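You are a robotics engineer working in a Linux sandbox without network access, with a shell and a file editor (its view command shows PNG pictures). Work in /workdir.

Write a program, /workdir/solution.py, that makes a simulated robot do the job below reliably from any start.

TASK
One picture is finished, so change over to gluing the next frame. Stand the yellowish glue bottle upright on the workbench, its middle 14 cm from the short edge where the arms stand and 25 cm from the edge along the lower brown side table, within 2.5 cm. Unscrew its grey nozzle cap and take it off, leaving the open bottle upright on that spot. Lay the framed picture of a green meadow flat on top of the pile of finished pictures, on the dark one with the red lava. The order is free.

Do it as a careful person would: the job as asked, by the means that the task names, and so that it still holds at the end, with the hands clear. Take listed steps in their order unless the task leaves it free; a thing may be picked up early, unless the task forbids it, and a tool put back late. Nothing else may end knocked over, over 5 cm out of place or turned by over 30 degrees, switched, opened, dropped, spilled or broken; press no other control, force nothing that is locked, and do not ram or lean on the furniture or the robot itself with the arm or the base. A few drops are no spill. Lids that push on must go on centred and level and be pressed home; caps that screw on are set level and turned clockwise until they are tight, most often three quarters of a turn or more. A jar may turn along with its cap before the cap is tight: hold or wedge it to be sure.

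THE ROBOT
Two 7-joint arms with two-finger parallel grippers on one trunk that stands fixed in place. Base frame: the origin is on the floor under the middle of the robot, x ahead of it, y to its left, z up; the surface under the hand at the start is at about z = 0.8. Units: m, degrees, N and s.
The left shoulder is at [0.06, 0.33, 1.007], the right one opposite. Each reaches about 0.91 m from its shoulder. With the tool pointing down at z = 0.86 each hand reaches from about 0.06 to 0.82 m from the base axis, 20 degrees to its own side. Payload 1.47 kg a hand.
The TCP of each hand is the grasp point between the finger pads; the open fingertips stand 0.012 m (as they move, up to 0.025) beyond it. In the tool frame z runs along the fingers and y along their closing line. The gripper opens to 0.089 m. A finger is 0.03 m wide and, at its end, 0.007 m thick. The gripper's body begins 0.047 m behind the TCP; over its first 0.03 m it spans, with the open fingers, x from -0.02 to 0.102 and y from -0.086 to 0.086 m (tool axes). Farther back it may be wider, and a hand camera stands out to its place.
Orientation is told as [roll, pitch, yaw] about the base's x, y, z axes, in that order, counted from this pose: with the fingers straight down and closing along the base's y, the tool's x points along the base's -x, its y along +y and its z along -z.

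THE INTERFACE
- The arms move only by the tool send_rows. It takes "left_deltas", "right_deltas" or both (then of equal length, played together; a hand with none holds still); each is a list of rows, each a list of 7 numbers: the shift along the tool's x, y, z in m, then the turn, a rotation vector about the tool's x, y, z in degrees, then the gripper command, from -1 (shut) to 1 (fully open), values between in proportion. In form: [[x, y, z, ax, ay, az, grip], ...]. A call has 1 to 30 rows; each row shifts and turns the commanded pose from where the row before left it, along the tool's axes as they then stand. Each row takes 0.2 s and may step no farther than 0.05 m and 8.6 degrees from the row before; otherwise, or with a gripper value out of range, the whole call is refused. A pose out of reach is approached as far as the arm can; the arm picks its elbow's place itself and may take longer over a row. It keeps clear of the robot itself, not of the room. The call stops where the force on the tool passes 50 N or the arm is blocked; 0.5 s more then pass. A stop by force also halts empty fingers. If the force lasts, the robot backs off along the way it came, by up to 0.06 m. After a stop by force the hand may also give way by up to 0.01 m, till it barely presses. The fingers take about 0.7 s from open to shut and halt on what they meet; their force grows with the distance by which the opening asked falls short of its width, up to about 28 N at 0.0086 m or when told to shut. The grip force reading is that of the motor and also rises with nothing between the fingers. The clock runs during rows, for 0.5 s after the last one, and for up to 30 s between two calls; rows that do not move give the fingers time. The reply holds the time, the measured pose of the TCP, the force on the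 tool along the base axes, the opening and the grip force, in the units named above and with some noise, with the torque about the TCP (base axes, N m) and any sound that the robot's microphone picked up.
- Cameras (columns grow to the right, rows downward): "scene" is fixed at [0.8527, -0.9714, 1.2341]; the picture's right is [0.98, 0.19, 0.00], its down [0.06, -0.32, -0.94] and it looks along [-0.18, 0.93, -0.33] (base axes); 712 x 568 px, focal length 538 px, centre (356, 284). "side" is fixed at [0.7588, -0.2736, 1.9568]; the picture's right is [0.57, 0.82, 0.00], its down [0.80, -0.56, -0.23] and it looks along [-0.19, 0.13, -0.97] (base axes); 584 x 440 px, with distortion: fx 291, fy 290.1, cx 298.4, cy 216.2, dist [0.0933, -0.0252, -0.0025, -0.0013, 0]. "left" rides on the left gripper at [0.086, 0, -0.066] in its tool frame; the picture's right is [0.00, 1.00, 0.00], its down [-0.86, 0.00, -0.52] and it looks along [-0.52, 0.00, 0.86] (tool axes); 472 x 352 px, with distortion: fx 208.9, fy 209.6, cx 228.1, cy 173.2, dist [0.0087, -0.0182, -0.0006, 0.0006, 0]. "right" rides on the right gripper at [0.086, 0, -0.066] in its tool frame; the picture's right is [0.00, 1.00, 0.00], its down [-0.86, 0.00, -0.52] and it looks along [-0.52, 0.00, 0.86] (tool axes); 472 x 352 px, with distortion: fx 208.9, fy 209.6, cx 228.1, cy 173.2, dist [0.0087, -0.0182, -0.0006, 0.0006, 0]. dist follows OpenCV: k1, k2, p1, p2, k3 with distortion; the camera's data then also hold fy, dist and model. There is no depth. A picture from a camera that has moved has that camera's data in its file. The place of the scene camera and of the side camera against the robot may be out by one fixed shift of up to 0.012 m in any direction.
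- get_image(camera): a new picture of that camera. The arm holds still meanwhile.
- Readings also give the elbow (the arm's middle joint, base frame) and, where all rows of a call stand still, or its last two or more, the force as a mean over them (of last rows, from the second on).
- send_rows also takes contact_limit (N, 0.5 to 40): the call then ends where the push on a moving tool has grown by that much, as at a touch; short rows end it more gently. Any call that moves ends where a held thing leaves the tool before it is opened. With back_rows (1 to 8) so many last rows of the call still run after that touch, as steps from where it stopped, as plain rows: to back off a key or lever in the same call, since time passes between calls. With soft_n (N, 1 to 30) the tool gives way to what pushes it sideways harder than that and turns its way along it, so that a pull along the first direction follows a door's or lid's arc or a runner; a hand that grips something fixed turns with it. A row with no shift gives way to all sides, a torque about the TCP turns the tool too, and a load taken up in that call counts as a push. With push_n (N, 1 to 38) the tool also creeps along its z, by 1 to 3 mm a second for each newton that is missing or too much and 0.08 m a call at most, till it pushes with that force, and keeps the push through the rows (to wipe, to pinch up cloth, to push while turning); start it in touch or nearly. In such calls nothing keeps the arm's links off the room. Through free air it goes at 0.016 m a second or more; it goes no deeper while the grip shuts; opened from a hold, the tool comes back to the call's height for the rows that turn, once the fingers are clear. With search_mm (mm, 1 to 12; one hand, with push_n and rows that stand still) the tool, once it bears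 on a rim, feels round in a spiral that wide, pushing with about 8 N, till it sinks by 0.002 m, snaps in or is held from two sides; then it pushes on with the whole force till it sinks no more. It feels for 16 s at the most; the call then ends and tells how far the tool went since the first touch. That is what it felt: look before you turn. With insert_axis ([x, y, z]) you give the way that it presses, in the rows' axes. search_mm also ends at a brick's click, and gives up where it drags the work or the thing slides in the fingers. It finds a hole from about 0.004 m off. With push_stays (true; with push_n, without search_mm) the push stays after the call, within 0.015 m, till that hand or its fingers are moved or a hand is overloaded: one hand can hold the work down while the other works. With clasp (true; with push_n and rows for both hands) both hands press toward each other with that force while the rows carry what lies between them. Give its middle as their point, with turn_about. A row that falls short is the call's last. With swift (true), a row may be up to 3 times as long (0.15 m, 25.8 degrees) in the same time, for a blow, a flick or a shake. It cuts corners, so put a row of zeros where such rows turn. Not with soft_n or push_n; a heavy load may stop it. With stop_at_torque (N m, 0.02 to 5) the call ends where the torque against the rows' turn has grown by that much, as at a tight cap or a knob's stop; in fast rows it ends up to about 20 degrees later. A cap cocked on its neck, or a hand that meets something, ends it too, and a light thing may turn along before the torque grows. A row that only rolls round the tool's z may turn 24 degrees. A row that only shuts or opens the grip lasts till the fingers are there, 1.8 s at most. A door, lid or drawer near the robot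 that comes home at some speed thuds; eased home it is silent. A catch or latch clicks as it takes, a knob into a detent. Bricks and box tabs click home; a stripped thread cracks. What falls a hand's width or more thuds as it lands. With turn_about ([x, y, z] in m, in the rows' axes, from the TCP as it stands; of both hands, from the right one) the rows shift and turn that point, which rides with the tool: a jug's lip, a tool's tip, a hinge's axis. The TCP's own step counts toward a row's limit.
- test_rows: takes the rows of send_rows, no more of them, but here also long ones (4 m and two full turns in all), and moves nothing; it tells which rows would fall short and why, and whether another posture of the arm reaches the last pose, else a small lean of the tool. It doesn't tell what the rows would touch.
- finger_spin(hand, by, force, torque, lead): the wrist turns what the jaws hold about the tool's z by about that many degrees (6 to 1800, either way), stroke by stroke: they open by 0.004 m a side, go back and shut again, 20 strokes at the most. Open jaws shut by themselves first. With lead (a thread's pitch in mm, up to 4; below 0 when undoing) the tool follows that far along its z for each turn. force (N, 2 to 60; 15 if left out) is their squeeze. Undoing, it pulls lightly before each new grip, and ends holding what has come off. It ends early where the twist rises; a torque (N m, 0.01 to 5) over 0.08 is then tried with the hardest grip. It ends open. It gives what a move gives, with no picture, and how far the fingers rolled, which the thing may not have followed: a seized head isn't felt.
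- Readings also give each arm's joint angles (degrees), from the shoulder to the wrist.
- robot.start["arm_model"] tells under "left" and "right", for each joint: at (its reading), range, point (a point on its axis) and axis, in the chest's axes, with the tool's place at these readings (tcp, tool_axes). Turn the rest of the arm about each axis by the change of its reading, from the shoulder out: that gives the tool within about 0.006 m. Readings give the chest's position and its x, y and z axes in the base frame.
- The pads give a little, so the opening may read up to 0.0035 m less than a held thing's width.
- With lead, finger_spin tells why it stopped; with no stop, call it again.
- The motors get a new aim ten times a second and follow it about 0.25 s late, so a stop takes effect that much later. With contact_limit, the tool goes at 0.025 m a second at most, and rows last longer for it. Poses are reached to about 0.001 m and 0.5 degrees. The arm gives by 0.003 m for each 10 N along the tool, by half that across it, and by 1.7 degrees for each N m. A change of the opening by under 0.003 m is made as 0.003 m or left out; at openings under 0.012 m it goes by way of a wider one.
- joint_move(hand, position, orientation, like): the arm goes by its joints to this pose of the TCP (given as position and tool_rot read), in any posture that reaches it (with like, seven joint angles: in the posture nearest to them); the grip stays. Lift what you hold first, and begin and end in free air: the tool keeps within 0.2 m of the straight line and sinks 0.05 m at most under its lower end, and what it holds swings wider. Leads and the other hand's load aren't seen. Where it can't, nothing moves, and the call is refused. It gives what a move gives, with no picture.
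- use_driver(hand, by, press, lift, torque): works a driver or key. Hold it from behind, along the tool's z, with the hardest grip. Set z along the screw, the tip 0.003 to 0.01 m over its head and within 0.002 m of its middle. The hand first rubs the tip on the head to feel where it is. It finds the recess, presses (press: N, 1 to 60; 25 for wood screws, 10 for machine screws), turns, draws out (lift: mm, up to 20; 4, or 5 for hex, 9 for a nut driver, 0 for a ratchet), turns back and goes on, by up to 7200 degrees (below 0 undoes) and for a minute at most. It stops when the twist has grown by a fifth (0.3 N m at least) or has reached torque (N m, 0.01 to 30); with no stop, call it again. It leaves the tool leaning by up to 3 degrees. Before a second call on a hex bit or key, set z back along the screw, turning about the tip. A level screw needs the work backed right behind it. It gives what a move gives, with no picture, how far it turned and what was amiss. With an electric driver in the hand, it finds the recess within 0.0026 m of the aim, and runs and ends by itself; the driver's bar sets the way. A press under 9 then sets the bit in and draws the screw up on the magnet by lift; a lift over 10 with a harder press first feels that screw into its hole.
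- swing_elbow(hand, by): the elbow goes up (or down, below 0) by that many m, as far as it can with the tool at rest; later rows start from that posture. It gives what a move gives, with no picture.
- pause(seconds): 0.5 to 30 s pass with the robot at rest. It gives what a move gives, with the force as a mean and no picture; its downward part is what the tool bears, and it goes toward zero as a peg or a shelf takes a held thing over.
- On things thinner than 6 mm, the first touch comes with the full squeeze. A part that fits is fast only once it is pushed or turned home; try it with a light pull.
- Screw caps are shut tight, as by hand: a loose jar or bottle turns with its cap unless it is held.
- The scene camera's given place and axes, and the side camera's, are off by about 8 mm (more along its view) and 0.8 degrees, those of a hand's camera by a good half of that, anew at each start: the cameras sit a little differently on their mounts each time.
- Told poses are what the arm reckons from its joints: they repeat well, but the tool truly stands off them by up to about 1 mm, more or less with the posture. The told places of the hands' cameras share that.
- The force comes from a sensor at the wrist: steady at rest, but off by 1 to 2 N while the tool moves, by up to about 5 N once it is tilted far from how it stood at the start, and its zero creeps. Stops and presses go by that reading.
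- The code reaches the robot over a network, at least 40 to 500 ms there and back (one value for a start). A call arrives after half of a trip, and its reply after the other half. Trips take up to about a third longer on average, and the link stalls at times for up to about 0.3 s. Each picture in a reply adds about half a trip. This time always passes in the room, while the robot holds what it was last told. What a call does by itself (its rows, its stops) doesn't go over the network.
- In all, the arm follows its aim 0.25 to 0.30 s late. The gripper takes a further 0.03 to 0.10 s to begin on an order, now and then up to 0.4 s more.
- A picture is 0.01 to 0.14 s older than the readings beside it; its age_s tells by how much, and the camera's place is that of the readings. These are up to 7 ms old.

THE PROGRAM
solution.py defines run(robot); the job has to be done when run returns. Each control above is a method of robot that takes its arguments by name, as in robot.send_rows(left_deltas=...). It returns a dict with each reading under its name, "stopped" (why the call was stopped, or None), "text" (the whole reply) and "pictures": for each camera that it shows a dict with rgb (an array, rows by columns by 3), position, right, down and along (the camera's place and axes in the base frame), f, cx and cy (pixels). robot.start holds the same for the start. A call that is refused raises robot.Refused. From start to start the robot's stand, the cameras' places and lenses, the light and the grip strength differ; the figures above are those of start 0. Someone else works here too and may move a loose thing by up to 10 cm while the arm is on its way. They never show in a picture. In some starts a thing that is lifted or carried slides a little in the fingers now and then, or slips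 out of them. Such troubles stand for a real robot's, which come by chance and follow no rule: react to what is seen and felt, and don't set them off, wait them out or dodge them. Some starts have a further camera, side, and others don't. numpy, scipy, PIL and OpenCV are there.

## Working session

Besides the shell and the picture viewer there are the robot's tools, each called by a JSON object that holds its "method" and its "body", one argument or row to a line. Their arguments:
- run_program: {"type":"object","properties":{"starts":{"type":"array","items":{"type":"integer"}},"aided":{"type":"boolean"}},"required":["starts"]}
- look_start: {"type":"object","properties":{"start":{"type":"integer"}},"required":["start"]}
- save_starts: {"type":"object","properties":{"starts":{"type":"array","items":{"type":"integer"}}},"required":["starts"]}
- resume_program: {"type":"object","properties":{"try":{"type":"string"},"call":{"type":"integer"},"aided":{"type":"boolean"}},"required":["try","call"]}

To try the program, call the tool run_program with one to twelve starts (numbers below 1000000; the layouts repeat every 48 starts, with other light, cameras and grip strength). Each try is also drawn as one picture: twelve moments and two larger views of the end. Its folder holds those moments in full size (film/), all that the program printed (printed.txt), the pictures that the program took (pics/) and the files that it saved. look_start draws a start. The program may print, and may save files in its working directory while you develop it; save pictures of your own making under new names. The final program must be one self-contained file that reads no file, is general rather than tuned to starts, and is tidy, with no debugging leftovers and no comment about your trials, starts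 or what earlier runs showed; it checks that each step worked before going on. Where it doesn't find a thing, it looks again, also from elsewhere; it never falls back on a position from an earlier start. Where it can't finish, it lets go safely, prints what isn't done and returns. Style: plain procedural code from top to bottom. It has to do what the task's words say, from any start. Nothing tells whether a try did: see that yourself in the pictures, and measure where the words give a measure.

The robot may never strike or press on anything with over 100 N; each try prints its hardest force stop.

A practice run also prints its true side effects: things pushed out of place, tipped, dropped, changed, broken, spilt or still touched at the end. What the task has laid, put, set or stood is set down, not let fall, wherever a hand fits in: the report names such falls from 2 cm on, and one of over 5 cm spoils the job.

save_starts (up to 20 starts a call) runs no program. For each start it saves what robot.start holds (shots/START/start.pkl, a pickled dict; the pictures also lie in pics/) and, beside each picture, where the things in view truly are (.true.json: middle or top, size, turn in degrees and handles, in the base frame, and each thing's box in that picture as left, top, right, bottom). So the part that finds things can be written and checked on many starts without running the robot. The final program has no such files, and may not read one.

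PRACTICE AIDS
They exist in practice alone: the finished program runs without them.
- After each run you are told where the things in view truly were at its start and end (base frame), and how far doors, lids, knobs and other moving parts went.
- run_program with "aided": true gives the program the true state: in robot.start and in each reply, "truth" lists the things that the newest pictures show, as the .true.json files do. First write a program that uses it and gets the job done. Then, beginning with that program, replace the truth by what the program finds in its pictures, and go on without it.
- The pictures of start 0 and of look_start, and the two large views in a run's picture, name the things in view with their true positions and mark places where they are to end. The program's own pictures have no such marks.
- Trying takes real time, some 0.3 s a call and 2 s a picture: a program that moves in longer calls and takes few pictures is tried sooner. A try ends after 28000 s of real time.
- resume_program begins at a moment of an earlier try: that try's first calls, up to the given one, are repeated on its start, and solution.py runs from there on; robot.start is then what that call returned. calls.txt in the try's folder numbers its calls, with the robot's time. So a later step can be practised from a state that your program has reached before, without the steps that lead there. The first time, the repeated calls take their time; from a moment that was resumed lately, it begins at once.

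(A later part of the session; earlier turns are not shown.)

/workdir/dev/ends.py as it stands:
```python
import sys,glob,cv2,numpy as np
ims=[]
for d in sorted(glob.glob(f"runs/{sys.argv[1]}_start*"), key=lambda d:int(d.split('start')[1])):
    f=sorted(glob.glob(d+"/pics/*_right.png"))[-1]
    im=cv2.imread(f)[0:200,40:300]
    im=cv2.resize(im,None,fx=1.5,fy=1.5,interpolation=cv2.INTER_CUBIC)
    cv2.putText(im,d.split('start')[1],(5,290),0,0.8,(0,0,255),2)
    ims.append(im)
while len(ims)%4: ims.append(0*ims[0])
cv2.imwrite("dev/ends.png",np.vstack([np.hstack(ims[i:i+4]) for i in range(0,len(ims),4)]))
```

{"method": "run_program", "body": {
  "starts": [1440,1539,1638,1737,1836,1935,2034,2113,2212,2311,2402,2501]
}}

```text
start 1440: the program ran to its end; ended at 288 s after 133 calls; force stops 0; side effects: none; picture: runs/033_start1440/film.png
truly, at the start (base frame, m): glue bottle middle [0.475, 0.146, 0.834], turned -26.0 degrees; workbench front top [0.49, -0.03, 0.8], turned -90.0 degrees; framed meadow picture middle [0.78, 0.19, 0.877], turned -90.0 degrees; framed volcano picture middle [0.928, -0.201, 0.877], turned -86.0 degrees; nozzle cap middle [0.514, 0.229, 0.834], turned -26.0 degrees; empty picture frame middle [0.437, 0.144, 0.811], turned -92.0 degrees; staple gun middle [0.476, -0.366, 0.811], turned -73.0 degrees; staple gun lever middle [0.432, -0.368, 0.811], turned to -0.0 degrees (shut 0.0, open 26.0)
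truly, at the end (base frame, m): glue bottle middle [0.448, -0.169, 0.866], turned 168.0 degrees; workbench front top [0.49, -0.03, 0.8], turned -90.0 degrees; framed meadow picture middle [0.928, -0.201, 0.899], turned -86.0 degrees; framed volcano picture middle [0.929, -0.201, 0.877], turned -86.0 degrees; packing tape roll middle [0.461, -0.538, 0.799], turned -90.0 degrees; staple gun lever middle [0.432, -0.368, 0.811], turned to -0.0 degrees (shut 0.0, open 26.0); magazine catch middle [0.506, -0.429, 0.811], turned to -0.0 degrees (shut 0.0, open 28.0); staple magazine middle [0.512, -0.386, 0.811], slid to 0.0003 (shut 0.0, open 0.09); staple gun middle [0.476, -0.366, 0.811], turned -73.0 degrees; board offcut middle [0.469, -0.493, 0.776], turned -90.0 degrees; board offcut middle [0.543, -0.383, 0.801], turned -90.0 degrees
truly, parts that move: staple gun lever turns from 0 (shut) to 26 (open) degrees: -0 at the start, -0 to -0 on the way, -0 at the end; staple magazine slides from 0 (shut) to 90 (open) mm: 0.3 at the start, 0.3 to 0.3 on the way, 0.3 at the end; magazine catch turns from 0 (shut) to 28 (open) degrees: -0 at the start, -0 to -0 on the way, -0 at the end
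Done: the meadow picture lies on the pile and the open bottle stands on its spot.

start 1539: the program ran to its end; ended at 270 s after 124 calls; force stops 0; side effects: none; picture: runs/033_start1539/film.png
truly, at the start (base frame, m): glue bottle middle [0.475, 0.146, 0.834], turned -26.0 degrees; workbench front top [0.49, -0.03, 0.8], turned -90.0 degrees; framed meadow picture middle [0.78, 0.19, 0.877], turned -90.0 degrees; framed volcano picture middle [0.928, -0.202, 0.877], turned -86.0 degrees; empty picture frame middle [0.438, 0.144, 0.811], turned -92.0 degrees; nozzle cap middle [0.515, 0.229, 0.834], turned -26.0 degrees; staple gun middle [0.476, -0.366, 0.811], turned -73.0 degrees; staple gun lever middle [0.432, -0.368, 0.811], turned to -0.0 degrees (shut 0.0, open 26.0); staple magazine middle [0.512, -0.386, 0.811], slid to 0.0003 (shut 0.0, open 0.09); board offcut middle [0.543, -0.383, 0.801], turned -90.0 degrees; magazine catch middle [0.506, -0.429, 0.811], turned to -0.0 degrees (shut 0.0, open 28.0)
truly, at the end (base frame, m): glue bottle middle [0.449, -0.169, 0.866], turned 168.0 degrees; workbench front top [0.49, -0.03, 0.8], turned -90.0 degrees; framed meadow picture middle [0.916, -0.197, 0.899], turned -86.0 degrees; framed volcano picture middle [0.928, -0.202, 0.877], turned -86.0 degrees; packing tape roll middle [0.461, -0.538, 0.799], turned -90.0 degrees; staple gun lever middle [0.432, -0.368, 0.811], turned to -0.0 degrees (shut 0.0, open 26.0); magazine catch middle [0.506, -0.429, 0.811], turned to -0.0 degrees (shut 0.0, open 28.0); staple magazine middle [0.512, -0.386, 0.811], slid to 0.0003 (shut 0.0, open 0.09); staple gun middle [0.476, -0.366, 0.811], turned -73.0 degrees; board offcut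 middle [0.469, -0.493, 0.776], turned -90.0 degrees; moulding chip middle [0.508, -0.525, 0.777], turned -90.0 degrees; board offcut middle [0.543, -0.383, 0.801], turned -90.0 degrees
truly, parts that move: staple gun lever turns from 0 (shut) to 26 (open) degrees: -0 at the start, -0 to -0 on the way, -0 at the end; staple magazine slides from 0 (shut) to 90 (open) mm: 0.3 at the start, 0.3 to 0.3 on the way, 0.3 at the end; magazine catch turns from 0 (shut) to 28 (open) degrees: -0 at the start, -0 to -0 on the way, -0 at the end
Done: the meadow picture lies on the pile and the open bottle stands on its spot.

start 1638: the program ran to its end; ended at 280 s after 154 calls; force stops 0; side effects: none; picture: runs/033_start1638/film.png
truly, at the start (base frame, m): glue bottle middle [0.475, 0.146, 0.834], turned -26.0 degrees; workbench front top [0.49, -0.03, 0.8], turned -90.0 degrees; framed meadow picture middle [0.78, 0.19, 0.877], turned -90.0 degrees; framed volcano picture middle [0.928, -0.202, 0.877], turned -86.0 degrees; nozzle cap middle [0.515, 0.229, 0.834], turned -26.0 degrees; empty picture frame middle [0.438, 0.144, 0.811], turned -92.0 degrees; staple gun middle [0.476, -0.366, 0.811], turned -73.0 degrees; staple gun lever middle [0.432, -0.368, 0.811], turned to -0.0 degrees (shut 0.0, open 26.0); staple magazine middle [0.512, -0.386, 0.811], slid to 0.0003 (shut 0.0, open 0.09); board offcut middle [0.543, -0.383, 0.801], turned -90.0 degrees
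truly, at the end (base frame, m): glue bottle middle [0.448, -0.168, 0.866], turned 152.0 degrees; workbench front top [0.49, -0.03, 0.8], turned -90.0 degrees; framed meadow picture middle [0.929, -0.198, 0.899], turned -87.0 degrees; framed volcano picture middle [0.928, -0.202, 0.877], turned -86.0 degrees; packing tape roll middle [0.461, -0.538, 0.799], turned -90.0 degrees; staple gun lever middle [0.432, -0.368, 0.811], turned to -0.0 degrees (shut 0.0, open 26.0); magazine catch middle [0.506, -0.429, 0.811], turned to -0.0 degrees (shut 0.0, open 28.0); staple magazine middle [0.512, -0.386, 0.811], slid to 0.0003 (shut 0.0, open 0.09); staple gun middle [0.476, -0.366, 0.811], turned -73.0 degrees; board offcut middle [0.469, -0.493, 0.776], turned -90.0 degrees; moulding chip middle [0.508, -0.525, 0.777], turned -90.0 degrees; board offcut middle [0.543, -0.383, 0.801], turned -90.0 degrees
truly, parts that move: staple gun lever turns from 0 (shut) to 26 (open) degrees: -0 at the start, -0 to -0 on the way, -0 at the end; staple magazine slides from 0 (shut) to 90 (open) mm: 0.3 at the start, 0.3 to 0.3 on the way, 0.3 at the end; magazine catch turns from 0 (shut) to 28 (open) degrees: -0 at the start, -0 to -0 on the way, -0 at the end
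Done: the meadow picture lies on the pile and the open bottle stands on its spot.

start 1737: the program ran to its end; ended at 232 s after 124 calls; force stops 0; side effects: none; picture: runs/033_start1737/film.png
truly, at the start (base frame, m): glue bottle middle [0.475, 0.146, 0.834], turned -26.0 degrees; workbench front top [0.49, -0.03, 0.8], turned -90.0 degrees; framed meadow picture middle [0.78, 0.19, 0.877], turned -90.0 degrees; framed volcano picture middle [0.928, -0.202, 0.877], turned -86.0 degrees; empty picture frame middle [0.438, 0.144, 0.811], turned -92.0 degrees; nozzle cap middle [0.515, 0.229, 0.834], turned -26.0 degrees; staple gun middle [0.476, -0.366, 0.811], turned -73.0 degrees; staple gun lever middle [0.432, -0.368, 0.811], turned to -0.0 degrees (shut 0.0, open 26.0); staple magazine middle [0.512, -0.386, 0.811], slid to 0.0003 (shut 0.0, open 0.09); board offcut middle [0.543, -0.383, 0.801], turned -90.0 degrees; magazine catch middle [0.506, -0.429, 0.811], turned to -0.0 degrees (shut 0.0, open 28.0)
truly, at the end (base frame, m): glue bottle middle [0.449, -0.169, 0.866], turned 169.0 degrees; workbench front top [0.49, -0.03, 0.8], turned -90.0 degrees; framed meadow picture middle [0.927, -0.2, 0.899], turned -87.0 degrees; framed volcano picture middle [0.928, -0.202, 0.877], turned -86.0 degrees; packing tape roll middle [0.461, -0.538, 0.799], turned -90.0 degrees; staple gun lever middle [0.432, -0.368, 0.811], turned to -0.0 degrees (shut 0.0, open 26.0); magazine catch middle [0.506, -0.429, 0.811], turned to -0.0 degrees (shut 0.0, open 28.0); staple magazine middle [0.512, -0.386, 0.811], slid to 0.0003 (shut 0.0, open 0.09); staple gun middle [0.476, -0.366, 0.811], turned -73.0 degrees; board offcut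 middle [0.469, -0.493, 0.776], turned -90.0 degrees; board offcut middle [0.543, -0.383, 0.801], turned -90.0 degrees
truly, parts that move: staple gun lever turns from 0 (shut) to 26 (open) degrees: -0 at the start, -0 to -0 on the way, -0 at the end; staple magazine slides from 0 (shut) to 90 (open) mm: 0.3 at the start, 0.3 to 0.3 on the way, 0.3 at the end; magazine catch turns from 0 (shut) to 28 (open) degrees: -0 at the start, -0 to -0 on the way, -0 at the end
Done: the meadow picture lies on the pile and the open bottle stands on its spot.

start 1836: the program ran to its end; ended at 237 s after 124 calls; force stops 0; side effects: none; picture: runs/033_start1836/film.png
truly, at the start (base frame, m): glue bottle middle [0.475, 0.146, 0.834], turned -26.0 degrees; workbench front top [0.49, -0.03, 0.8], turned -90.0 degrees; framed meadow picture middle [0.78, 0.19, 0.877], turned -90.0 degrees; framed volcano picture middle [0.928, -0.202, 0.877], turned -86.0 degrees; nozzle cap middle [0.515, 0.229, 0.834], turned -26.0 degrees; empty picture frame middle [0.438, 0.144, 0.811], turned -92.0 degrees; staple gun middle [0.476, -0.366, 0.811], turned -73.0 degrees; staple gun lever middle [0.432, -0.368, 0.811], turned to -0.0 degrees (shut 0.0, open 26.0); staple magazine middle [0.512, -0.386, 0.811], slid to 0.0003 (shut 0.0, open 0.09); board offcut middle [0.543, -0.383, 0.801], turned -90.0 degrees
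truly, at the end (base frame, m): glue bottle middle [0.448, -0.167, 0.866], turned 168.0 degrees; workbench front top [0.49, -0.03, 0.8], turned -90.0 degrees; framed meadow picture middle [0.929, -0.201, 0.899], turned -87.0 degrees; framed volcano picture middle [0.928, -0.202, 0.877], turned -86.0 degrees; packing tape roll middle [0.461, -0.538, 0.799], turned -90.0 degrees; staple gun lever middle [0.432, -0.368, 0.811], turned to -0.0 degrees (shut 0.0, open 26.0); magazine catch middle [0.506, -0.429, 0.811], turned to -0.0 degrees (shut 0.0, open 28.0); staple magazine middle [0.512, -0.386, 0.811], slid to 0.0003 (shut 0.0, open 0.09); staple gun middle [0.476, -0.366, 0.811], turned -73.0 degrees; board offcut middle [0.469, -0.493, 0.776], turned -90.0 degrees; moulding chip middle [0.508, -0.525, 0.777], turned -90.0 degrees; board offcut middle [0.543, -0.383, 0.801], turned -90.0 degrees
truly, parts that move: staple gun lever turns from 0 (shut) to 26 (open) degrees: -0 at the start, -0 to -0 on the way, -0 at the end; staple magazine slides from 0 (shut) to 90 (open) mm: 0.3 at the start, 0.3 to 0.3 on the way, 0.3 at the end; magazine catch turns from 0 (shut) to 28 (open) degrees: -0 at the start, -0 to -0 on the way, -0 at the end
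Done: the meadow picture lies on the pile and the open bottle stands on its spot.

start 1935: the program ran to its end; ended at 254 s after 124 calls; force stops 0; side effects: none; picture: runs/033_start1935/film.png
truly, at the start (base frame, m): glue bottle middle [0.475, 0.146, 0.834], turned -26.0 degrees; workbench front top [0.49, -0.03, 0.8], turned -90.0 degrees; framed meadow picture middle [0.78, 0.19, 0.877], turned -90.0 degrees; framed volcano picture middle [0.928, -0.202, 0.877], turned -86.0 degrees; nozzle cap middle [0.515, 0.229, 0.834], turned -26.0 degrees; empty picture frame middle [0.438, 0.144, 0.811], turned -92.0 degrees; staple gun middle [0.476, -0.366, 0.811], turned -73.0 degrees; staple gun lever middle [0.432, -0.368, 0.811], turned to -0.0 degrees (shut 0.0, open 26.0); staple magazine middle [0.512, -0.386, 0.811], slid to 0.0003 (shut 0.0, open 0.09); magazine catch middle [0.506, -0.429, 0.811], turned to -0.0 degrees (shut 0.0, open 28.0)
truly, at the end (base frame, m): glue bottle middle [0.448, -0.169, 0.866], turned 167.0 degrees; workbench front top [0.49, -0.03, 0.8], turned -90.0 degrees; framed meadow picture middle [0.927, -0.201, 0.899], turned -87.0 degrees; framed volcano picture middle [0.928, -0.202, 0.877], turned -86.0 degrees; packing tape roll middle [0.461, -0.538, 0.799], turned -90.0 degrees; staple gun lever middle [0.432, -0.368, 0.811], turned to -0.0 degrees (shut 0.0, open 26.0); magazine catch middle [0.506, -0.429, 0.811], turned to -0.0 degrees (shut 0.0, open 28.0); staple magazine middle [0.512, -0.386, 0.811], slid to 0.0003 (shut 0.0, open 0.09); staple gun middle [0.476, -0.366, 0.811], turned -73.0 degrees; board offcut middle [0.469, -0.493, 0.776], turned -90.0 degrees
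truly, parts that move: staple gun lever turns from 0 (shut) to 26 (open) degrees: -0 at the start, -0 to -0 on the way, -0 at the end; staple magazine slides from 0 (shut) to 90 (open) mm: 0.3 at the start, 0.3 to 0.3 on the way, 0.3 at the end; magazine catch turns from 0 (shut) to 28 (open) degrees: -0 at the start, -0 to -0 on the way, -0 at the end
Done: the meadow picture lies on the pile and the open bottle stands on its spot.

start 2034: the program ran to its end; ended at 276 s after 124 calls; force stops 0; side effects: none; picture: runs/033_start2034/film.png
truly, at the start (base frame, m): glue bottle middle [0.475, 0.146, 0.834], turned -26.0 degrees; workbench front top [0.49, -0.03, 0.8], turned -90.0 degrees; framed meadow picture middle [0.78, 0.19, 0.877], turned -90.0 degrees; framed volcano picture middle [0.928, -0.202, 0.877], turned -86.0 degrees; empty picture frame middle [0.438, 0.144, 0.811], turned -92.0 degrees; nozzle cap middle [0.515, 0.229, 0.834], turned -26.0 degrees; staple gun middle [0.476, -0.366, 0.811], turned -73.0 degrees; staple gun lever middle [0.432, -0.368, 0.811], turned to -0.0 degrees (shut 0.0, open 26.0); staple magazine middle [0.512, -0.386, 0.811], slid to 0.0003 (shut 0.0, open 0.09)
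truly, at the end (base frame, m): glue bottle middle [0.449, -0.166, 0.866], turned 168.0 degrees; workbench front top [0.49, -0.03, 0.8], turned -90.0 degrees; framed meadow picture middle [0.923, -0.203, 0.899], turned -85.0 degrees; framed volcano picture middle [0.928, -0.202, 0.877], turned -86.0 degrees; packing tape roll middle [0.461, -0.538, 0.799], turned -90.0 degrees; staple gun lever middle [0.432, -0.368, 0.811], turned to -0.0 degrees (shut 0.0, open 26.0); magazine catch middle [0.506, -0.429, 0.811], turned to -0.0 degrees (shut 0.0, open 28.0); staple magazine middle [0.512, -0.386, 0.811], slid to 0.0003 (shut 0.0, open 0.09); staple gun middle [0.476, -0.366, 0.811], turned -73.0 degrees; board offcut middle [0.469, -0.493, 0.776], turned -90.0 degrees
truly, parts that move: staple gun lever turns from 0 (shut) to 26 (open) degrees: -0 at the start, -0 to -0 on the way, -0 at the end; staple magazine slides from 0 (shut) to 90 (open) mm: 0.3 at the start, 0.3 to 0.3 on the way, 0.3 at the end; magazine catch turns from 0 (shut) to 28 (open) degrees: -0 at the start, -0 to -0 on the way, -0 at the end
Done: the meadow picture lies on the pile and the open bottle stands on its spot.

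start 2113: the program ran to its end; ended at 267 s after 123 calls; force stops 0; side effects: none; picture: runs/033_start2113/film.png
truly, at the start (base frame, m): glue bottle middle [0.375, 0.146, 0.834], turned -26.0 degrees; workbench front top [0.39, -0.03, 0.8], turned -90.0 degrees; framed meadow picture middle [0.68, 0.19, 0.877], turned -90.0 degrees; framed volcano picture middle [0.828, -0.202, 0.877], turned -86.0 degrees; nozzle cap middle [0.415, 0.229, 0.834], turned -26.0 degrees; empty picture frame middle [0.338, 0.144, 0.811], turned -92.0 degrees; staple gun middle [0.376, -0.366, 0.811], turned -73.0 degrees; staple gun lever middle [0.332, -0.368, 0.811], turned to -0.0 degrees (shut 0.0, open 26.0); staple magazine middle [0.412, -0.386, 0.811], slid to 0.0003 (shut 0.0, open 0.09); board offcut middle [0.443, -0.383, 0.801], turned -90.0 degrees; magazine catch middle [0.406, -0.429, 0.811], turned to -0.0 degrees (shut 0.0, open 28.0)
truly, at the end (base frame, m): glue bottle middle [0.347, -0.168, 0.866], turned 169.0 degrees; workbench front top [0.39, -0.03, 0.8], turned -90.0 degrees; framed meadow picture middle [0.827, -0.201, 0.899], turned -86.0 degrees; framed volcano picture middle [0.828, -0.202, 0.877], turned -86.0 degrees; magazine catch middle [0.406, -0.429, 0.811], turned to -0.0 degrees (shut 0.0, open 28.0); packing tape roll middle [0.361, -0.538, 0.799], turned -90.0 degrees; staple magazine middle [0.412, -0.386, 0.811], slid to 0.0003 (shut 0.0, open 0.09); staple gun lever middle [0.332, -0.368, 0.811], turned to -0.0 degrees (shut 0.0, open 26.0); staple gun middle [0.376, -0.366, 0.811], turned -73.0 degrees; board offcut middle [0.443, -0.383, 0.801], turned -90.0 degrees; board offcut middle [0.369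, -0.493, 0.776], turned -90.0 degrees; moulding chip middle [0.408, -0.525, 0.777], turned -90.0 degrees; staple box middle [0.513, -0.518, 0.789], turned 179.0 degrees
truly, parts that move: staple gun lever turns from 0 (shut) to 26 (open) degrees: -0 at the start, -0 to -0 on the way, -0 at the end; staple magazine slides from 0 (shut) to 90 (open) mm: 0.3 at the start, 0.3 to 0.3 on the way, 0.3 at the end; magazine catch turns from 0 (shut) to 28 (open) degrees: -0 at the start, -0 to -0 on the way, -0 at the end
Done: the meadow picture lies on the pile and the open bottle stands on its spot.

start 2212: the program ran to its end; ended at 282 s after 128 calls; force stops 0; side effects: none; picture: runs/033_start2212/film.png
truly, at the start (base frame, m): glue bottle middle [0.375, 0.146, 0.834], turned -26.0 degrees; workbench front top [0.39, -0.03, 0.8], turned -90.0 degrees; framed meadow picture middle [0.68, 0.19, 0.877], turned -90.0 degrees; framed volcano picture middle [0.828, -0.201, 0.877], turned -86.0 degrees; nozzle cap middle [0.414, 0.229, 0.834], turned -26.0 degrees; empty picture frame middle [0.337, 0.144, 0.811], turned -92.0 degrees; staple gun middle [0.376, -0.366, 0.811], turned -73.0 degrees; staple gun lever middle [0.332, -0.368, 0.811], turned to -0.0 degrees (shut 0.0, open 26.0); staple magazine middle [0.412, -0.386, 0.811], slid to 0.0003 (shut 0.0, open 0.09)
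truly, at the end (base frame, m): glue bottle middle [0.35, -0.168, 0.866], turned 168.0 degrees; workbench front top [0.39, -0.03, 0.8], turned -90.0 degrees; framed meadow picture middle [0.827, -0.202, 0.899], turned -86.0 degrees; framed volcano picture middle [0.828, -0.202, 0.877], turned -86.0 degrees; magazine catch middle [0.406, -0.429, 0.811], turned to -0.0 degrees (shut 0.0, open 28.0); packing tape roll middle [0.361, -0.538, 0.799], turned -90.0 degrees; staple magazine middle [0.412, -0.386, 0.811], slid to 0.0003 (shut 0.0, open 0.09); staple gun lever middle [0.332, -0.368, 0.811], turned to -0.0 degrees (shut 0.0, open 26.0); staple gun middle [0.376, -0.366, 0.811], turned -73.0 degrees; board offcut middle [0.443, -0.383, 0.801], turned -90.0 degrees; board offcut middle [0.369, -0.493, 0.776], turned -90.0 degrees; staple box middle [0.513, -0.518, 0.789], turned 179.0 degrees
truly, parts that move: staple gun lever turns from 0 (shut) to 26 (open) degrees: -0 at the start, -0 to -0 on the way, -0 at the end; staple magazine slides from 0 (shut) to 90 (open) mm: 0.3 at the start, 0.3 to 0.3 on the way, 0.3 at the end; magazine catch turns from 0 (shut) to 28 (open) degrees: -0 at the start, -0 to -0 on the way, -0 at the end
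The cap is off, but it slipped out of the fingers and lies where it fell.
Done: the meadow picture lies on the pile and the open bottle stands on its spot.

start 2311: the program ran to its end; ended at 281 s after 133 calls; force stops 0; side effects: none; picture: runs/033_start2311/film.png
truly, at the start (base frame, m): glue bottle middle [0.375, 0.146, 0.834], turned -26.0 degrees; workbench front top [0.39, -0.03, 0.8], turned -90.0 degrees; framed meadow picture middle [0.68, 0.19, 0.877], turned -90.0 degrees; framed volcano picture middle [0.828, -0.202, 0.877], turned -86.0 degrees; nozzle cap middle [0.415, 0.229, 0.834], turned -26.0 degrees; empty picture frame middle [0.338, 0.144, 0.811], turned -92.0 degrees; staple gun middle [0.376, -0.366, 0.811], turned -73.0 degrees; staple magazine middle [0.412, -0.386, 0.811], slid to 0.0003 (shut 0.0, open 0.09); staple gun lever middle [0.332, -0.368, 0.811], turned to -0.0 degrees (shut 0.0, open 26.0); board offcut middle [0.443, -0.383, 0.801], turned -90.0 degrees; magazine catch middle [0.406, -0.429, 0.811], turned to -0.0 degrees (shut 0.0, open 28.0); framed night sky picture middle [0.777, -0.194, 0.855], turned -90.0 degrees; framed lagoon picture middle [0.768, -0.198, 0.833], turned -1.0 degrees; framed sunset picture middle [0.78, -0.2, 0.811], turned 0.0 degrees; moulding length middle [0.615, -0.449, 0.782], turned -1.0 degrees; board offcut middle [0.369, -0.493, 0.776], turned -90.0 degrees
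truly, at the end (base frame, m): glue bottle middle [0.351, -0.17, 0.866], turned 167.0 degrees; workbench front top [0.39, -0.03, 0.8], turned -90.0 degrees; framed meadow picture middle [0.829, -0.201, 0.899], turned -86.0 degrees; framed volcano picture middle [0.828, -0.202, 0.877], turned -86.0 degrees; magazine catch middle [0.406, -0.429, 0.811], turned to -0.0 degrees (shut 0.0, open 28.0); packing tape roll middle [0.361, -0.538, 0.799], turned -90.0 degrees; staple magazine middle [0.412, -0.386, 0.811], slid to 0.0003 (shut 0.0, open 0.09); staple gun lever middle [0.332, -0.368, 0.811], turned to -0.0 degrees (shut 0.0, open 26.0); staple gun middle [0.376, -0.366, 0.811], turned -73.0 degrees; board offcut middle [0.443, -0.383, 0.801], turned -90.0 degrees; board offcut middle [0.369, -0.493, 0.776], turned -90.0 degrees; staple box middle [0.513, -0.518, 0.789], turned 179.0 degrees
truly, parts that move: staple magazine slides from 0 (shut) to 90 (open) mm: 0.3 at the start, 0.3 to 0.3 on the way, 0.3 at the end; staple gun lever turns from 0 (shut) to 26 (open) degrees: -0 at the start, -0 to -0 on the way, -0 at the end; magazine catch turns from 0 (shut) to 28 (open) degrees: -0 at the start, -0 to -0 on the way, -0 at the end
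Done: the meadow picture lies on the pile and the open bottle stands on its spot.

start 2402: the program ran to its end; ended at 289 s after 133 calls; force stops 0; side effects: none; picture: runs/033_start2402/film.png
truly, at the start (base frame, m): glue bottle middle [0.425, 0.146, 0.834], turned -26.0 degrees; workbench front top [0.44, -0.03, 0.8], turned -90.0 degrees; framed meadow picture middle [0.73, 0.19, 0.877], turned -90.0 degrees; framed volcano picture middle [0.878, -0.201, 0.877], turned -86.0 degrees; staple gun middle [0.426, -0.366, 0.811], turned -73.0 degrees; nozzle cap middle [0.464, 0.229, 0.834], turned -26.0 degrees; empty picture frame middle [0.387, 0.144, 0.811], turned -92.0 degrees; staple gun lever middle [0.382, -0.368, 0.811], turned to -0.0 degrees (shut 0.0, open 26.0); staple magazine middle [0.462, -0.386, 0.811], slid to 0.0003 (shut 0.0, open 0.09); board offcut middle [0.493, -0.383, 0.801], turned -90.0 degrees; magazine catch middle [0.456, -0.429, 0.811], turned to -0.0 degrees (shut 0.0, open 28.0); board offcut middle [0.419, -0.493, 0.776], turned -90.0 degrees; framed night sky picture middle [0.827, -0.194, 0.855], turned -90.0 degrees; framed lagoon picture middle [0.818, -0.198, 0.833], turned -1.0 degrees
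truly, at the end (base frame, m): glue bottle middle [0.396, -0.171, 0.866], turned 168.0 degrees; workbench front top [0.44, -0.03, 0.8], turned -90.0 degrees; framed meadow picture middle [0.876, -0.197, 0.899], turned -87.0 degrees; framed volcano picture middle [0.878, -0.201, 0.877], turned -86.0 degrees; magazine catch middle [0.456, -0.429, 0.811], turned to -0.0 degrees (shut 0.0, open 28.0); packing tape roll middle [0.411, -0.538, 0.799], turned -90.0 degrees; staple gun lever middle [0.382, -0.368, 0.811], turned to -0.0 degrees (shut 0.0, open 26.0); staple magazine middle [0.462, -0.386, 0.811], slid to 0.0003 (shut 0.0, open 0.09); staple gun middle [0.426, -0.366, 0.811], turned -73.0 degrees; board offcut middle [0.419, -0.493, 0.776], turned -90.0 degrees
truly, parts that move: staple gun lever turns from 0 (shut) to 26 (open) degrees: -0 at the start, -0 to -0 on the way, -0 at the end; staple magazine slides from 0 (shut) to 90 (open) mm: 0.3 at the start, 0.3 to 0.3 on the way, 0.3 at the end; magazine catch turns from 0 (shut) to 28 (open) degrees: -0 at the start, -0 to -0 on the way, -0 at the end
Done: the meadow picture lies on the pile and the open bottle stands on its spot.

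start 2501: the program ran to its end; ended at 286 s after 137 calls; force stops 0; side effects: none; picture: runs/033_start2501/film.png
truly, at the start (base frame, m): glue bottle middle [0.425, 0.146, 0.834], turned -26.0 degrees; workbench front top [0.44, -0.03, 0.8], turned -90.0 degrees; framed meadow picture middle [0.73, 0.19, 0.877], turned -90.0 degrees; framed volcano picture middle [0.878, -0.202, 0.877], turned -86.0 degrees; nozzle cap middle [0.465, 0.229, 0.834], turned -26.0 degrees; empty picture frame middle [0.388, 0.144, 0.811], turned -92.0 degrees; staple gun middle [0.426, -0.366, 0.811], turned -73.0 degrees; staple gun lever middle [0.382, -0.368, 0.811], turned to -0.0 degrees (shut 0.0, open 26.0); staple magazine middle [0.462, -0.386, 0.811], slid to 0.0003 (shut 0.0, open 0.09); board offcut middle [0.493, -0.383, 0.801], turned -90.0 degrees; magazine catch middle [0.456, -0.429, 0.811], turned to -0.0 degrees (shut 0.0, open 28.0)
truly, at the end (base frame, m): glue bottle middle [0.4, -0.17, 0.866], turned 167.0 degrees; workbench front top [0.44, -0.03, 0.8], turned -90.0 degrees; framed meadow picture middle [0.878, -0.202, 0.899], turned -86.0 degrees; framed volcano picture middle [0.878, -0.202, 0.877], turned -86.0 degrees; magazine catch middle [0.456, -0.429, 0.811], turned to -0.0 degrees (shut 0.0, open 28.0); packing tape roll middle [0.411, -0.538, 0.799], turned -90.0 degrees; staple gun lever middle [0.382, -0.368, 0.811], turned to -0.0 degrees (shut 0.0, open 26.0); staple magazine middle [0.462, -0.386, 0.811], slid to 0.0003 (shut 0.0, open 0.09); staple gun middle [0.426, -0.366, 0.811], turned -73.0 degrees; board offcut middle [0.419, -0.493, 0.776], turned -90.0 degrees
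truly, parts that move: staple gun lever turns from 0 (shut) to 26 (open) degrees: -0 at the start, -0 to -0 on the way, -0 at the end; staple magazine slides from 0 (shut) to 90 (open) mm: 0.3 at the start, 0.3 to 0.3 on the way, 0.3 at the end; magazine catch turns from 0 (shut) to 28 (open) degrees: -0 at the start, -0 to -0 on the way, -0 at the end
The cap is off, but it slipped out of the fingers and lies where it fell.
Done: the meadow picture lies on the pile and the open bottle stands on its spot.
```

```bash
cd /workdir && python3 dev/ends.py 033; diff <(cut -d' ' -f4- runs/033_start1638/calls.txt) <(cut -d' ' -f4- runs/033_start1737/calls.txt) | tr '\n' ' '; echo; for s in 2212 2501; do tail -26 runs/033_start$s/calls.txt | head -12 | tr '\n' ';'; echo; done
```

```text
74,94d73 < send_rows < send_rows < joint_move < send_rows < joint_move < get_image < joint_move < get_image < joint_move < get_image < joint_move < get_image < send_rows < get_image < send_rows < send_rows < send_rows < send_rows < send_rows < send_rows < send_rows 112,120d90 < send_rows < send_rows < send_rows < send_rows < send_rows < send_rows < send_rows < send_rows < send_rows 
103 213.1 s send_rows;104 237.1 s finger_spin;105 238.2 s send_rows;106 240.6 s send_rows;107 242.5 s send_rows;108 244.7 s send_rows;109 246.0 s send_rows;110 247.9 s send_rows;111 249.1 s send_rows;112 250.8 s joint_move;113 251.1 s get_image;114 253.0 s send_rows;
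112 219.0 s send_rows;113 243.3 s finger_spin;114 244.3 s send_rows;115 246.5 s send_rows;116 248.3 s send_rows;117 250.6 s send_rows;118 252.0 s send_rows;119 253.8 s send_rows;120 254.8 s send_rows;121 256.3 s joint_move;122 256.6 s get_image;123 258.4 s send_rows;
```

View /workdir/dev/ends.png

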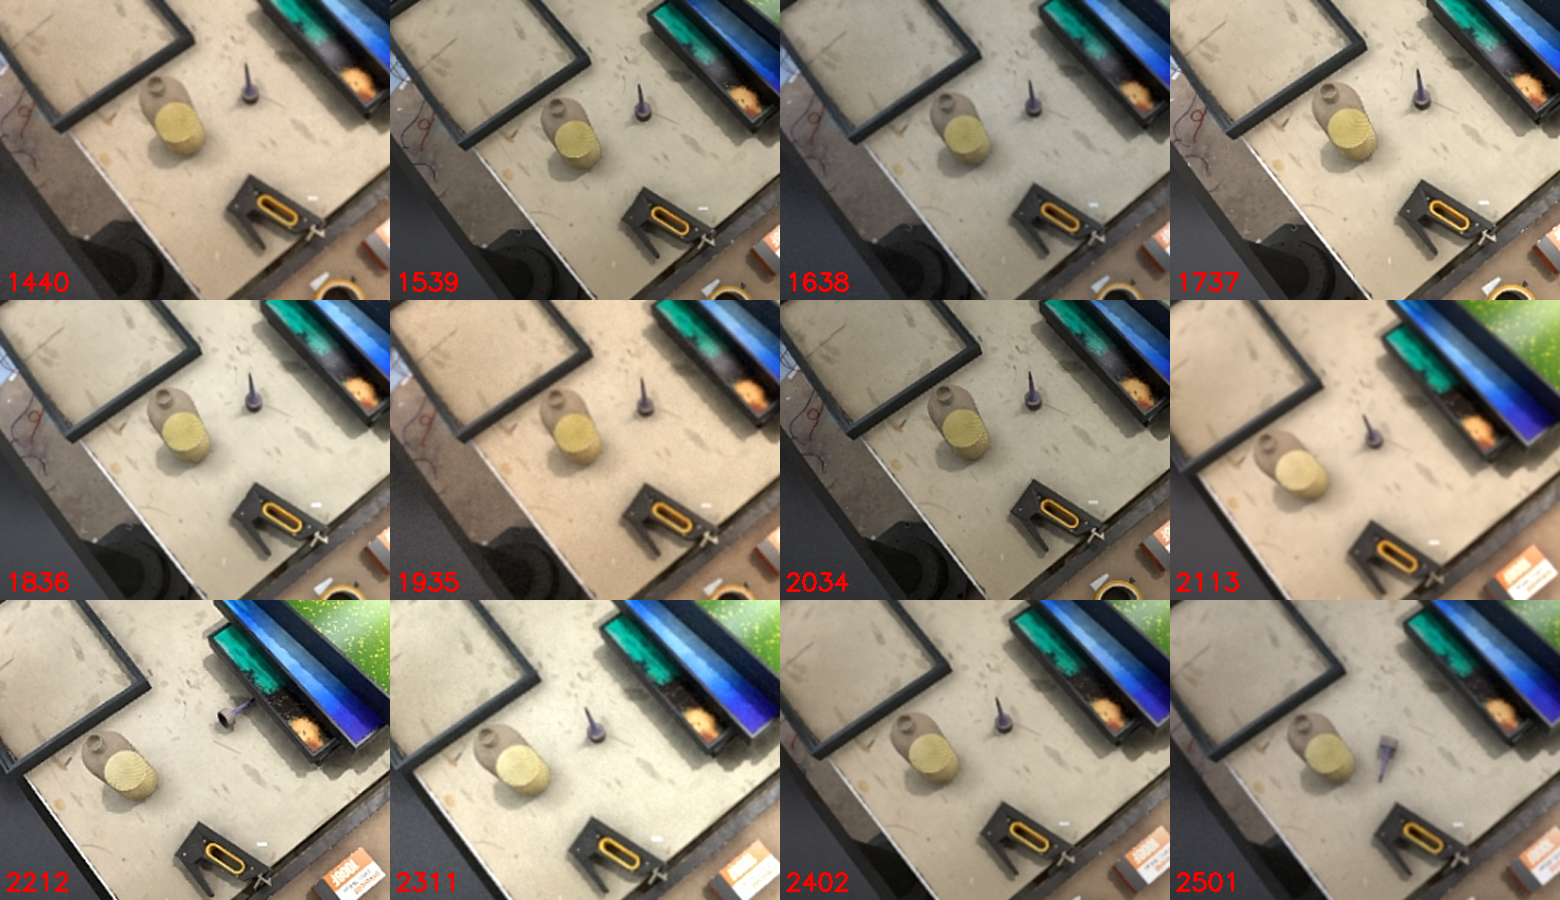

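```bash
cd /workdir && cat > solution.py <<'EOF'
def run(robot):
    def show(tag, r):
        print(tag, r["clock"], r["right_position"], r["right_tool_rot"], r["right_opening"], r["stopped"],
              [(t["centre"], t["tilt"]) for t in r.get("truth", []) if "cap" in t["name"]])
    show("start", robot.start)
    for k in range(8):
        r = robot.send_rows(right_deltas=([[0, 0.015, 0, 0, 0, 0, -1]] * 3 + [[0, -0.015, 0, 0, 0, 0, -1]] * 3) * 5)
        if k == 7 or r["stopped"]: show("shift", r)
        if r["right_opening"] < 0.02: return
    for k in range(10):
        for sign in (1, -1):
            r = robot.send_rows(right_deltas=[[0, 0, 0, 0, 0, sign * 21.6, -1]] * 10)
            if k == 9 or r["stopped"]: show("brisk %d" % k, r)
            if r["right_opening"] < 0.02: return
EOF
grep -n finger_spin runs/024_start311/calls.txt runs/033_start1737/calls.txt
```

```text
runs/024_start311/calls.txt:104:104 224.4 s finger_spin
runs/033_start1737/calls.txt:104:104 196.8 s finger_spin
```

{"method": "resume_program", "body": {
  "try": "024_start937",
  "call": 107,
  "aided": true
}}

```text
start 937: the program ran to its end; ended at 273 s after 3 calls; force stops 0; side effects: glue bottle is still touched; picture: runs/034_start937/film.png
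truly, at the start (base frame, m): glue bottle middle [0.375, 0.146, 0.834], turned -26.0 degrees; workbench front top [0.39, -0.03, 0.8], turned -90.0 degrees; framed meadow picture middle [0.68, 0.19, 0.877], turned -90.0 degrees; framed volcano picture middle [0.828, -0.202, 0.877], turned -86.0 degrees; nozzle cap middle [0.415, 0.229, 0.834], turned -26.0 degrees; empty picture frame middle [0.338, 0.144, 0.811], turned -92.0 degrees; staple gun middle [0.376, -0.366, 0.811], turned -73.0 degrees; staple gun lever middle [0.332, -0.368, 0.811], turned to -0.0 degrees (shut 0.0, open 26.0); staple magazine middle [0.412, -0.386, 0.811], slid to 0.0003 (shut 0.0, open 0.09); board offcut middle [0.443, -0.383, 0.801], turned -90.0 degrees; magazine catch middle [0.406, -0.429, 0.811], turned to -0.0 degrees (shut 0.0, open 28.0)
truly, at the end (base frame, m): glue bottle middle [0.349, -0.17, 0.866], turned 168.0 degrees; workbench front top [0.39, -0.03, 0.8], turned -90.0 degrees; framed meadow picture middle [0.829, -0.203, 0.899], turned -86.0 degrees; framed volcano picture middle [0.828, -0.202, 0.877], turned -86.0 degrees; nozzle cap middle [0.415, -0.232, 0.81], turned -175.0 degrees; staple gun middle [0.376, -0.366, 0.811], turned -73.0 degrees; staple gun lever middle [0.332, -0.368, 0.811], turned to -0.0 degrees (shut 0.0, open 26.0); staple magazine middle [0.412, -0.386, 0.811], slid to 0.0003 (shut 0.0, open 0.09); board offcut middle [0.443, -0.383, 0.801], turned -90.0 degrees; magazine catch middle [0.406, -0.429, 0.811], turned to -0.0 degrees (shut 0.0, open 28.0); empty picture frame middle [0.338, 0.144, 0.811], turned -92.0 degrees; board offcut middle [0.369, -0.493, 0.776], turned -90.0 degrees; framed night sky picture middle [0.777,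 -0.194, 0.855], turned -90.0 degrees; framed lagoon picture middle [0.768, -0.198, 0.833], turned -1.0 degrees; framed sunset picture middle [0.78, -0.2, 0.811], turned 0.0 degrees; moulding chip middle [0.408, -0.525, 0.777], turned -90.0 degrees
truly, parts that move: staple gun lever turns from 0 (shut) to 26 (open) degrees: -0 at the start, -0 to -0 on the way, -0 at the end; staple magazine slides from 0 (shut) to 90 (open) mm: 0.3 at the start, 0.3 to 0.3 on the way, 0.3 at the end; magazine catch turns from 0 (shut) to 28 (open) degrees: -0 at the start, -0 to -0 on the way, -0 at the end
start 252.3 [0.4802, -0.181, 0.9919] [0.3, 0.0, 19.9] 0.0293 None [([0.48, -0.181, 1.001], 1)]
shift 272.8 [0.4652, -0.1423, 0.9916] [0.3, 0.0, 19.8] 0.0 stopped in row 27 (right hand): the held thing left the tool; the commanded pose is now the measured one [([0.414, -0.229, 0.81], 102)]
```

{"method": "resume_program", "body": {
  "try": "024_start311",
  "call": 107,
  "aided": true
}}

```text
start 311: the program ran to its end; ended at 341 s after 28 calls; force stops 0; side effects: glue bottle is still touched; glue bottle/cap is still touched; picture: runs/035_start311/film.png
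truly, at the start (base frame, m): glue bottle middle [0.375, 0.146, 0.834], turned -26.0 degrees; workbench front top [0.39, -0.03, 0.8], turned -90.0 degrees; framed meadow picture middle [0.68, 0.19, 0.877], turned -90.0 degrees; framed volcano picture middle [0.828, -0.201, 0.877], turned -86.0 degrees; nozzle cap middle [0.414, 0.229, 0.834], turned -26.0 degrees; empty picture frame middle [0.337, 0.144, 0.811], turned -92.0 degrees; staple gun middle [0.376, -0.366, 0.811], turned -73.0 degrees; staple gun lever middle [0.332, -0.368, 0.811], turned to -0.0 degrees (shut 0.0, open 26.0); staple magazine middle [0.412, -0.386, 0.811], slid to 0.0003 (shut 0.0, open 0.09); board offcut middle [0.443, -0.383, 0.801], turned -90.0 degrees; magazine catch middle [0.406, -0.429, 0.811], turned to -0.0 degrees (shut 0.0, open 28.0)
truly, at the end (base frame, m): glue bottle middle [0.349, -0.168, 0.866], turned 168.0 degrees; workbench front top [0.39, -0.03, 0.8], turned -90.0 degrees; framed meadow picture middle [0.828, -0.198, 0.899], turned -86.0 degrees; framed volcano picture middle [0.828, -0.202, 0.877], turned -86.0 degrees; nozzle cap middle [0.479, -0.179, 0.997], turned 21.0 degrees; staple gun middle [0.376, -0.366, 0.811], turned -73.0 degrees; staple gun lever middle [0.332, -0.368, 0.811], turned to -0.0 degrees (shut 0.0, open 26.0); staple magazine middle [0.412, -0.386, 0.811], slid to 0.0003 (shut 0.0, open 0.09); board offcut middle [0.443, -0.383, 0.801], turned -90.0 degrees; magazine catch middle [0.406, -0.429, 0.811], turned to -0.0 degrees (shut 0.0, open 28.0); empty picture frame middle [0.337, 0.144, 0.811], turned -92.0 degrees; framed night sky picture middle [0.777, -0.194, 0.855], turned -90.0 degrees; framed lagoon picture middle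 [0.768, -0.198, 0.833], turned -1.0 degrees; board offcut middle [0.369, -0.493, 0.776], turned -90.0 degrees; framed sunset picture middle [0.78, -0.2, 0.811], turned 0.0 degrees; moulding length middle [0.615, -0.449, 0.782], turned -1.0 degrees
truly, parts that move: staple gun lever turns from 0 (shut) to 26 (open) degrees: -0 at the start, -0 to -0 on the way, -0 at the end; staple magazine slides from 0 (shut) to 90 (open) mm: 0.3 at the start, 0.3 to 0.3 on the way, 0.3 at the end; magazine catch turns from 0 (shut) to 28 (open) degrees: -0 at the start, -0 to -0 on the way, -0 at the end
start 229.5 [0.4791, -0.1783, 0.9905] [-0.1, 0.1, 20.1] 0.0292 None [([0.479, -0.179, 0.997], 0)]
shift 284.1 [0.4788, -0.1784, 0.991] [0.0, 0.1, 20.0] 0.0292 None [([0.479, -0.179, 0.997], 0)]
brisk 9 338.1 [0.4788, -0.1785, 0.9907] [-0.1, -0.1, 164.3] 0.0292 None [([0.479, -0.179, 0.997], 0)]
brisk 9 341.0 [0.479, -0.1781, 0.9912] [0.0, 0.0, 19.9] 0.0292 None [([0.479, -0.179, 0.997], 0)]
```

```bash
cd /workdir && cp dev/final_v2.py solution.py && cmp solution.py runs/033_start1440/solution.py && echo same
```

```text
same
```

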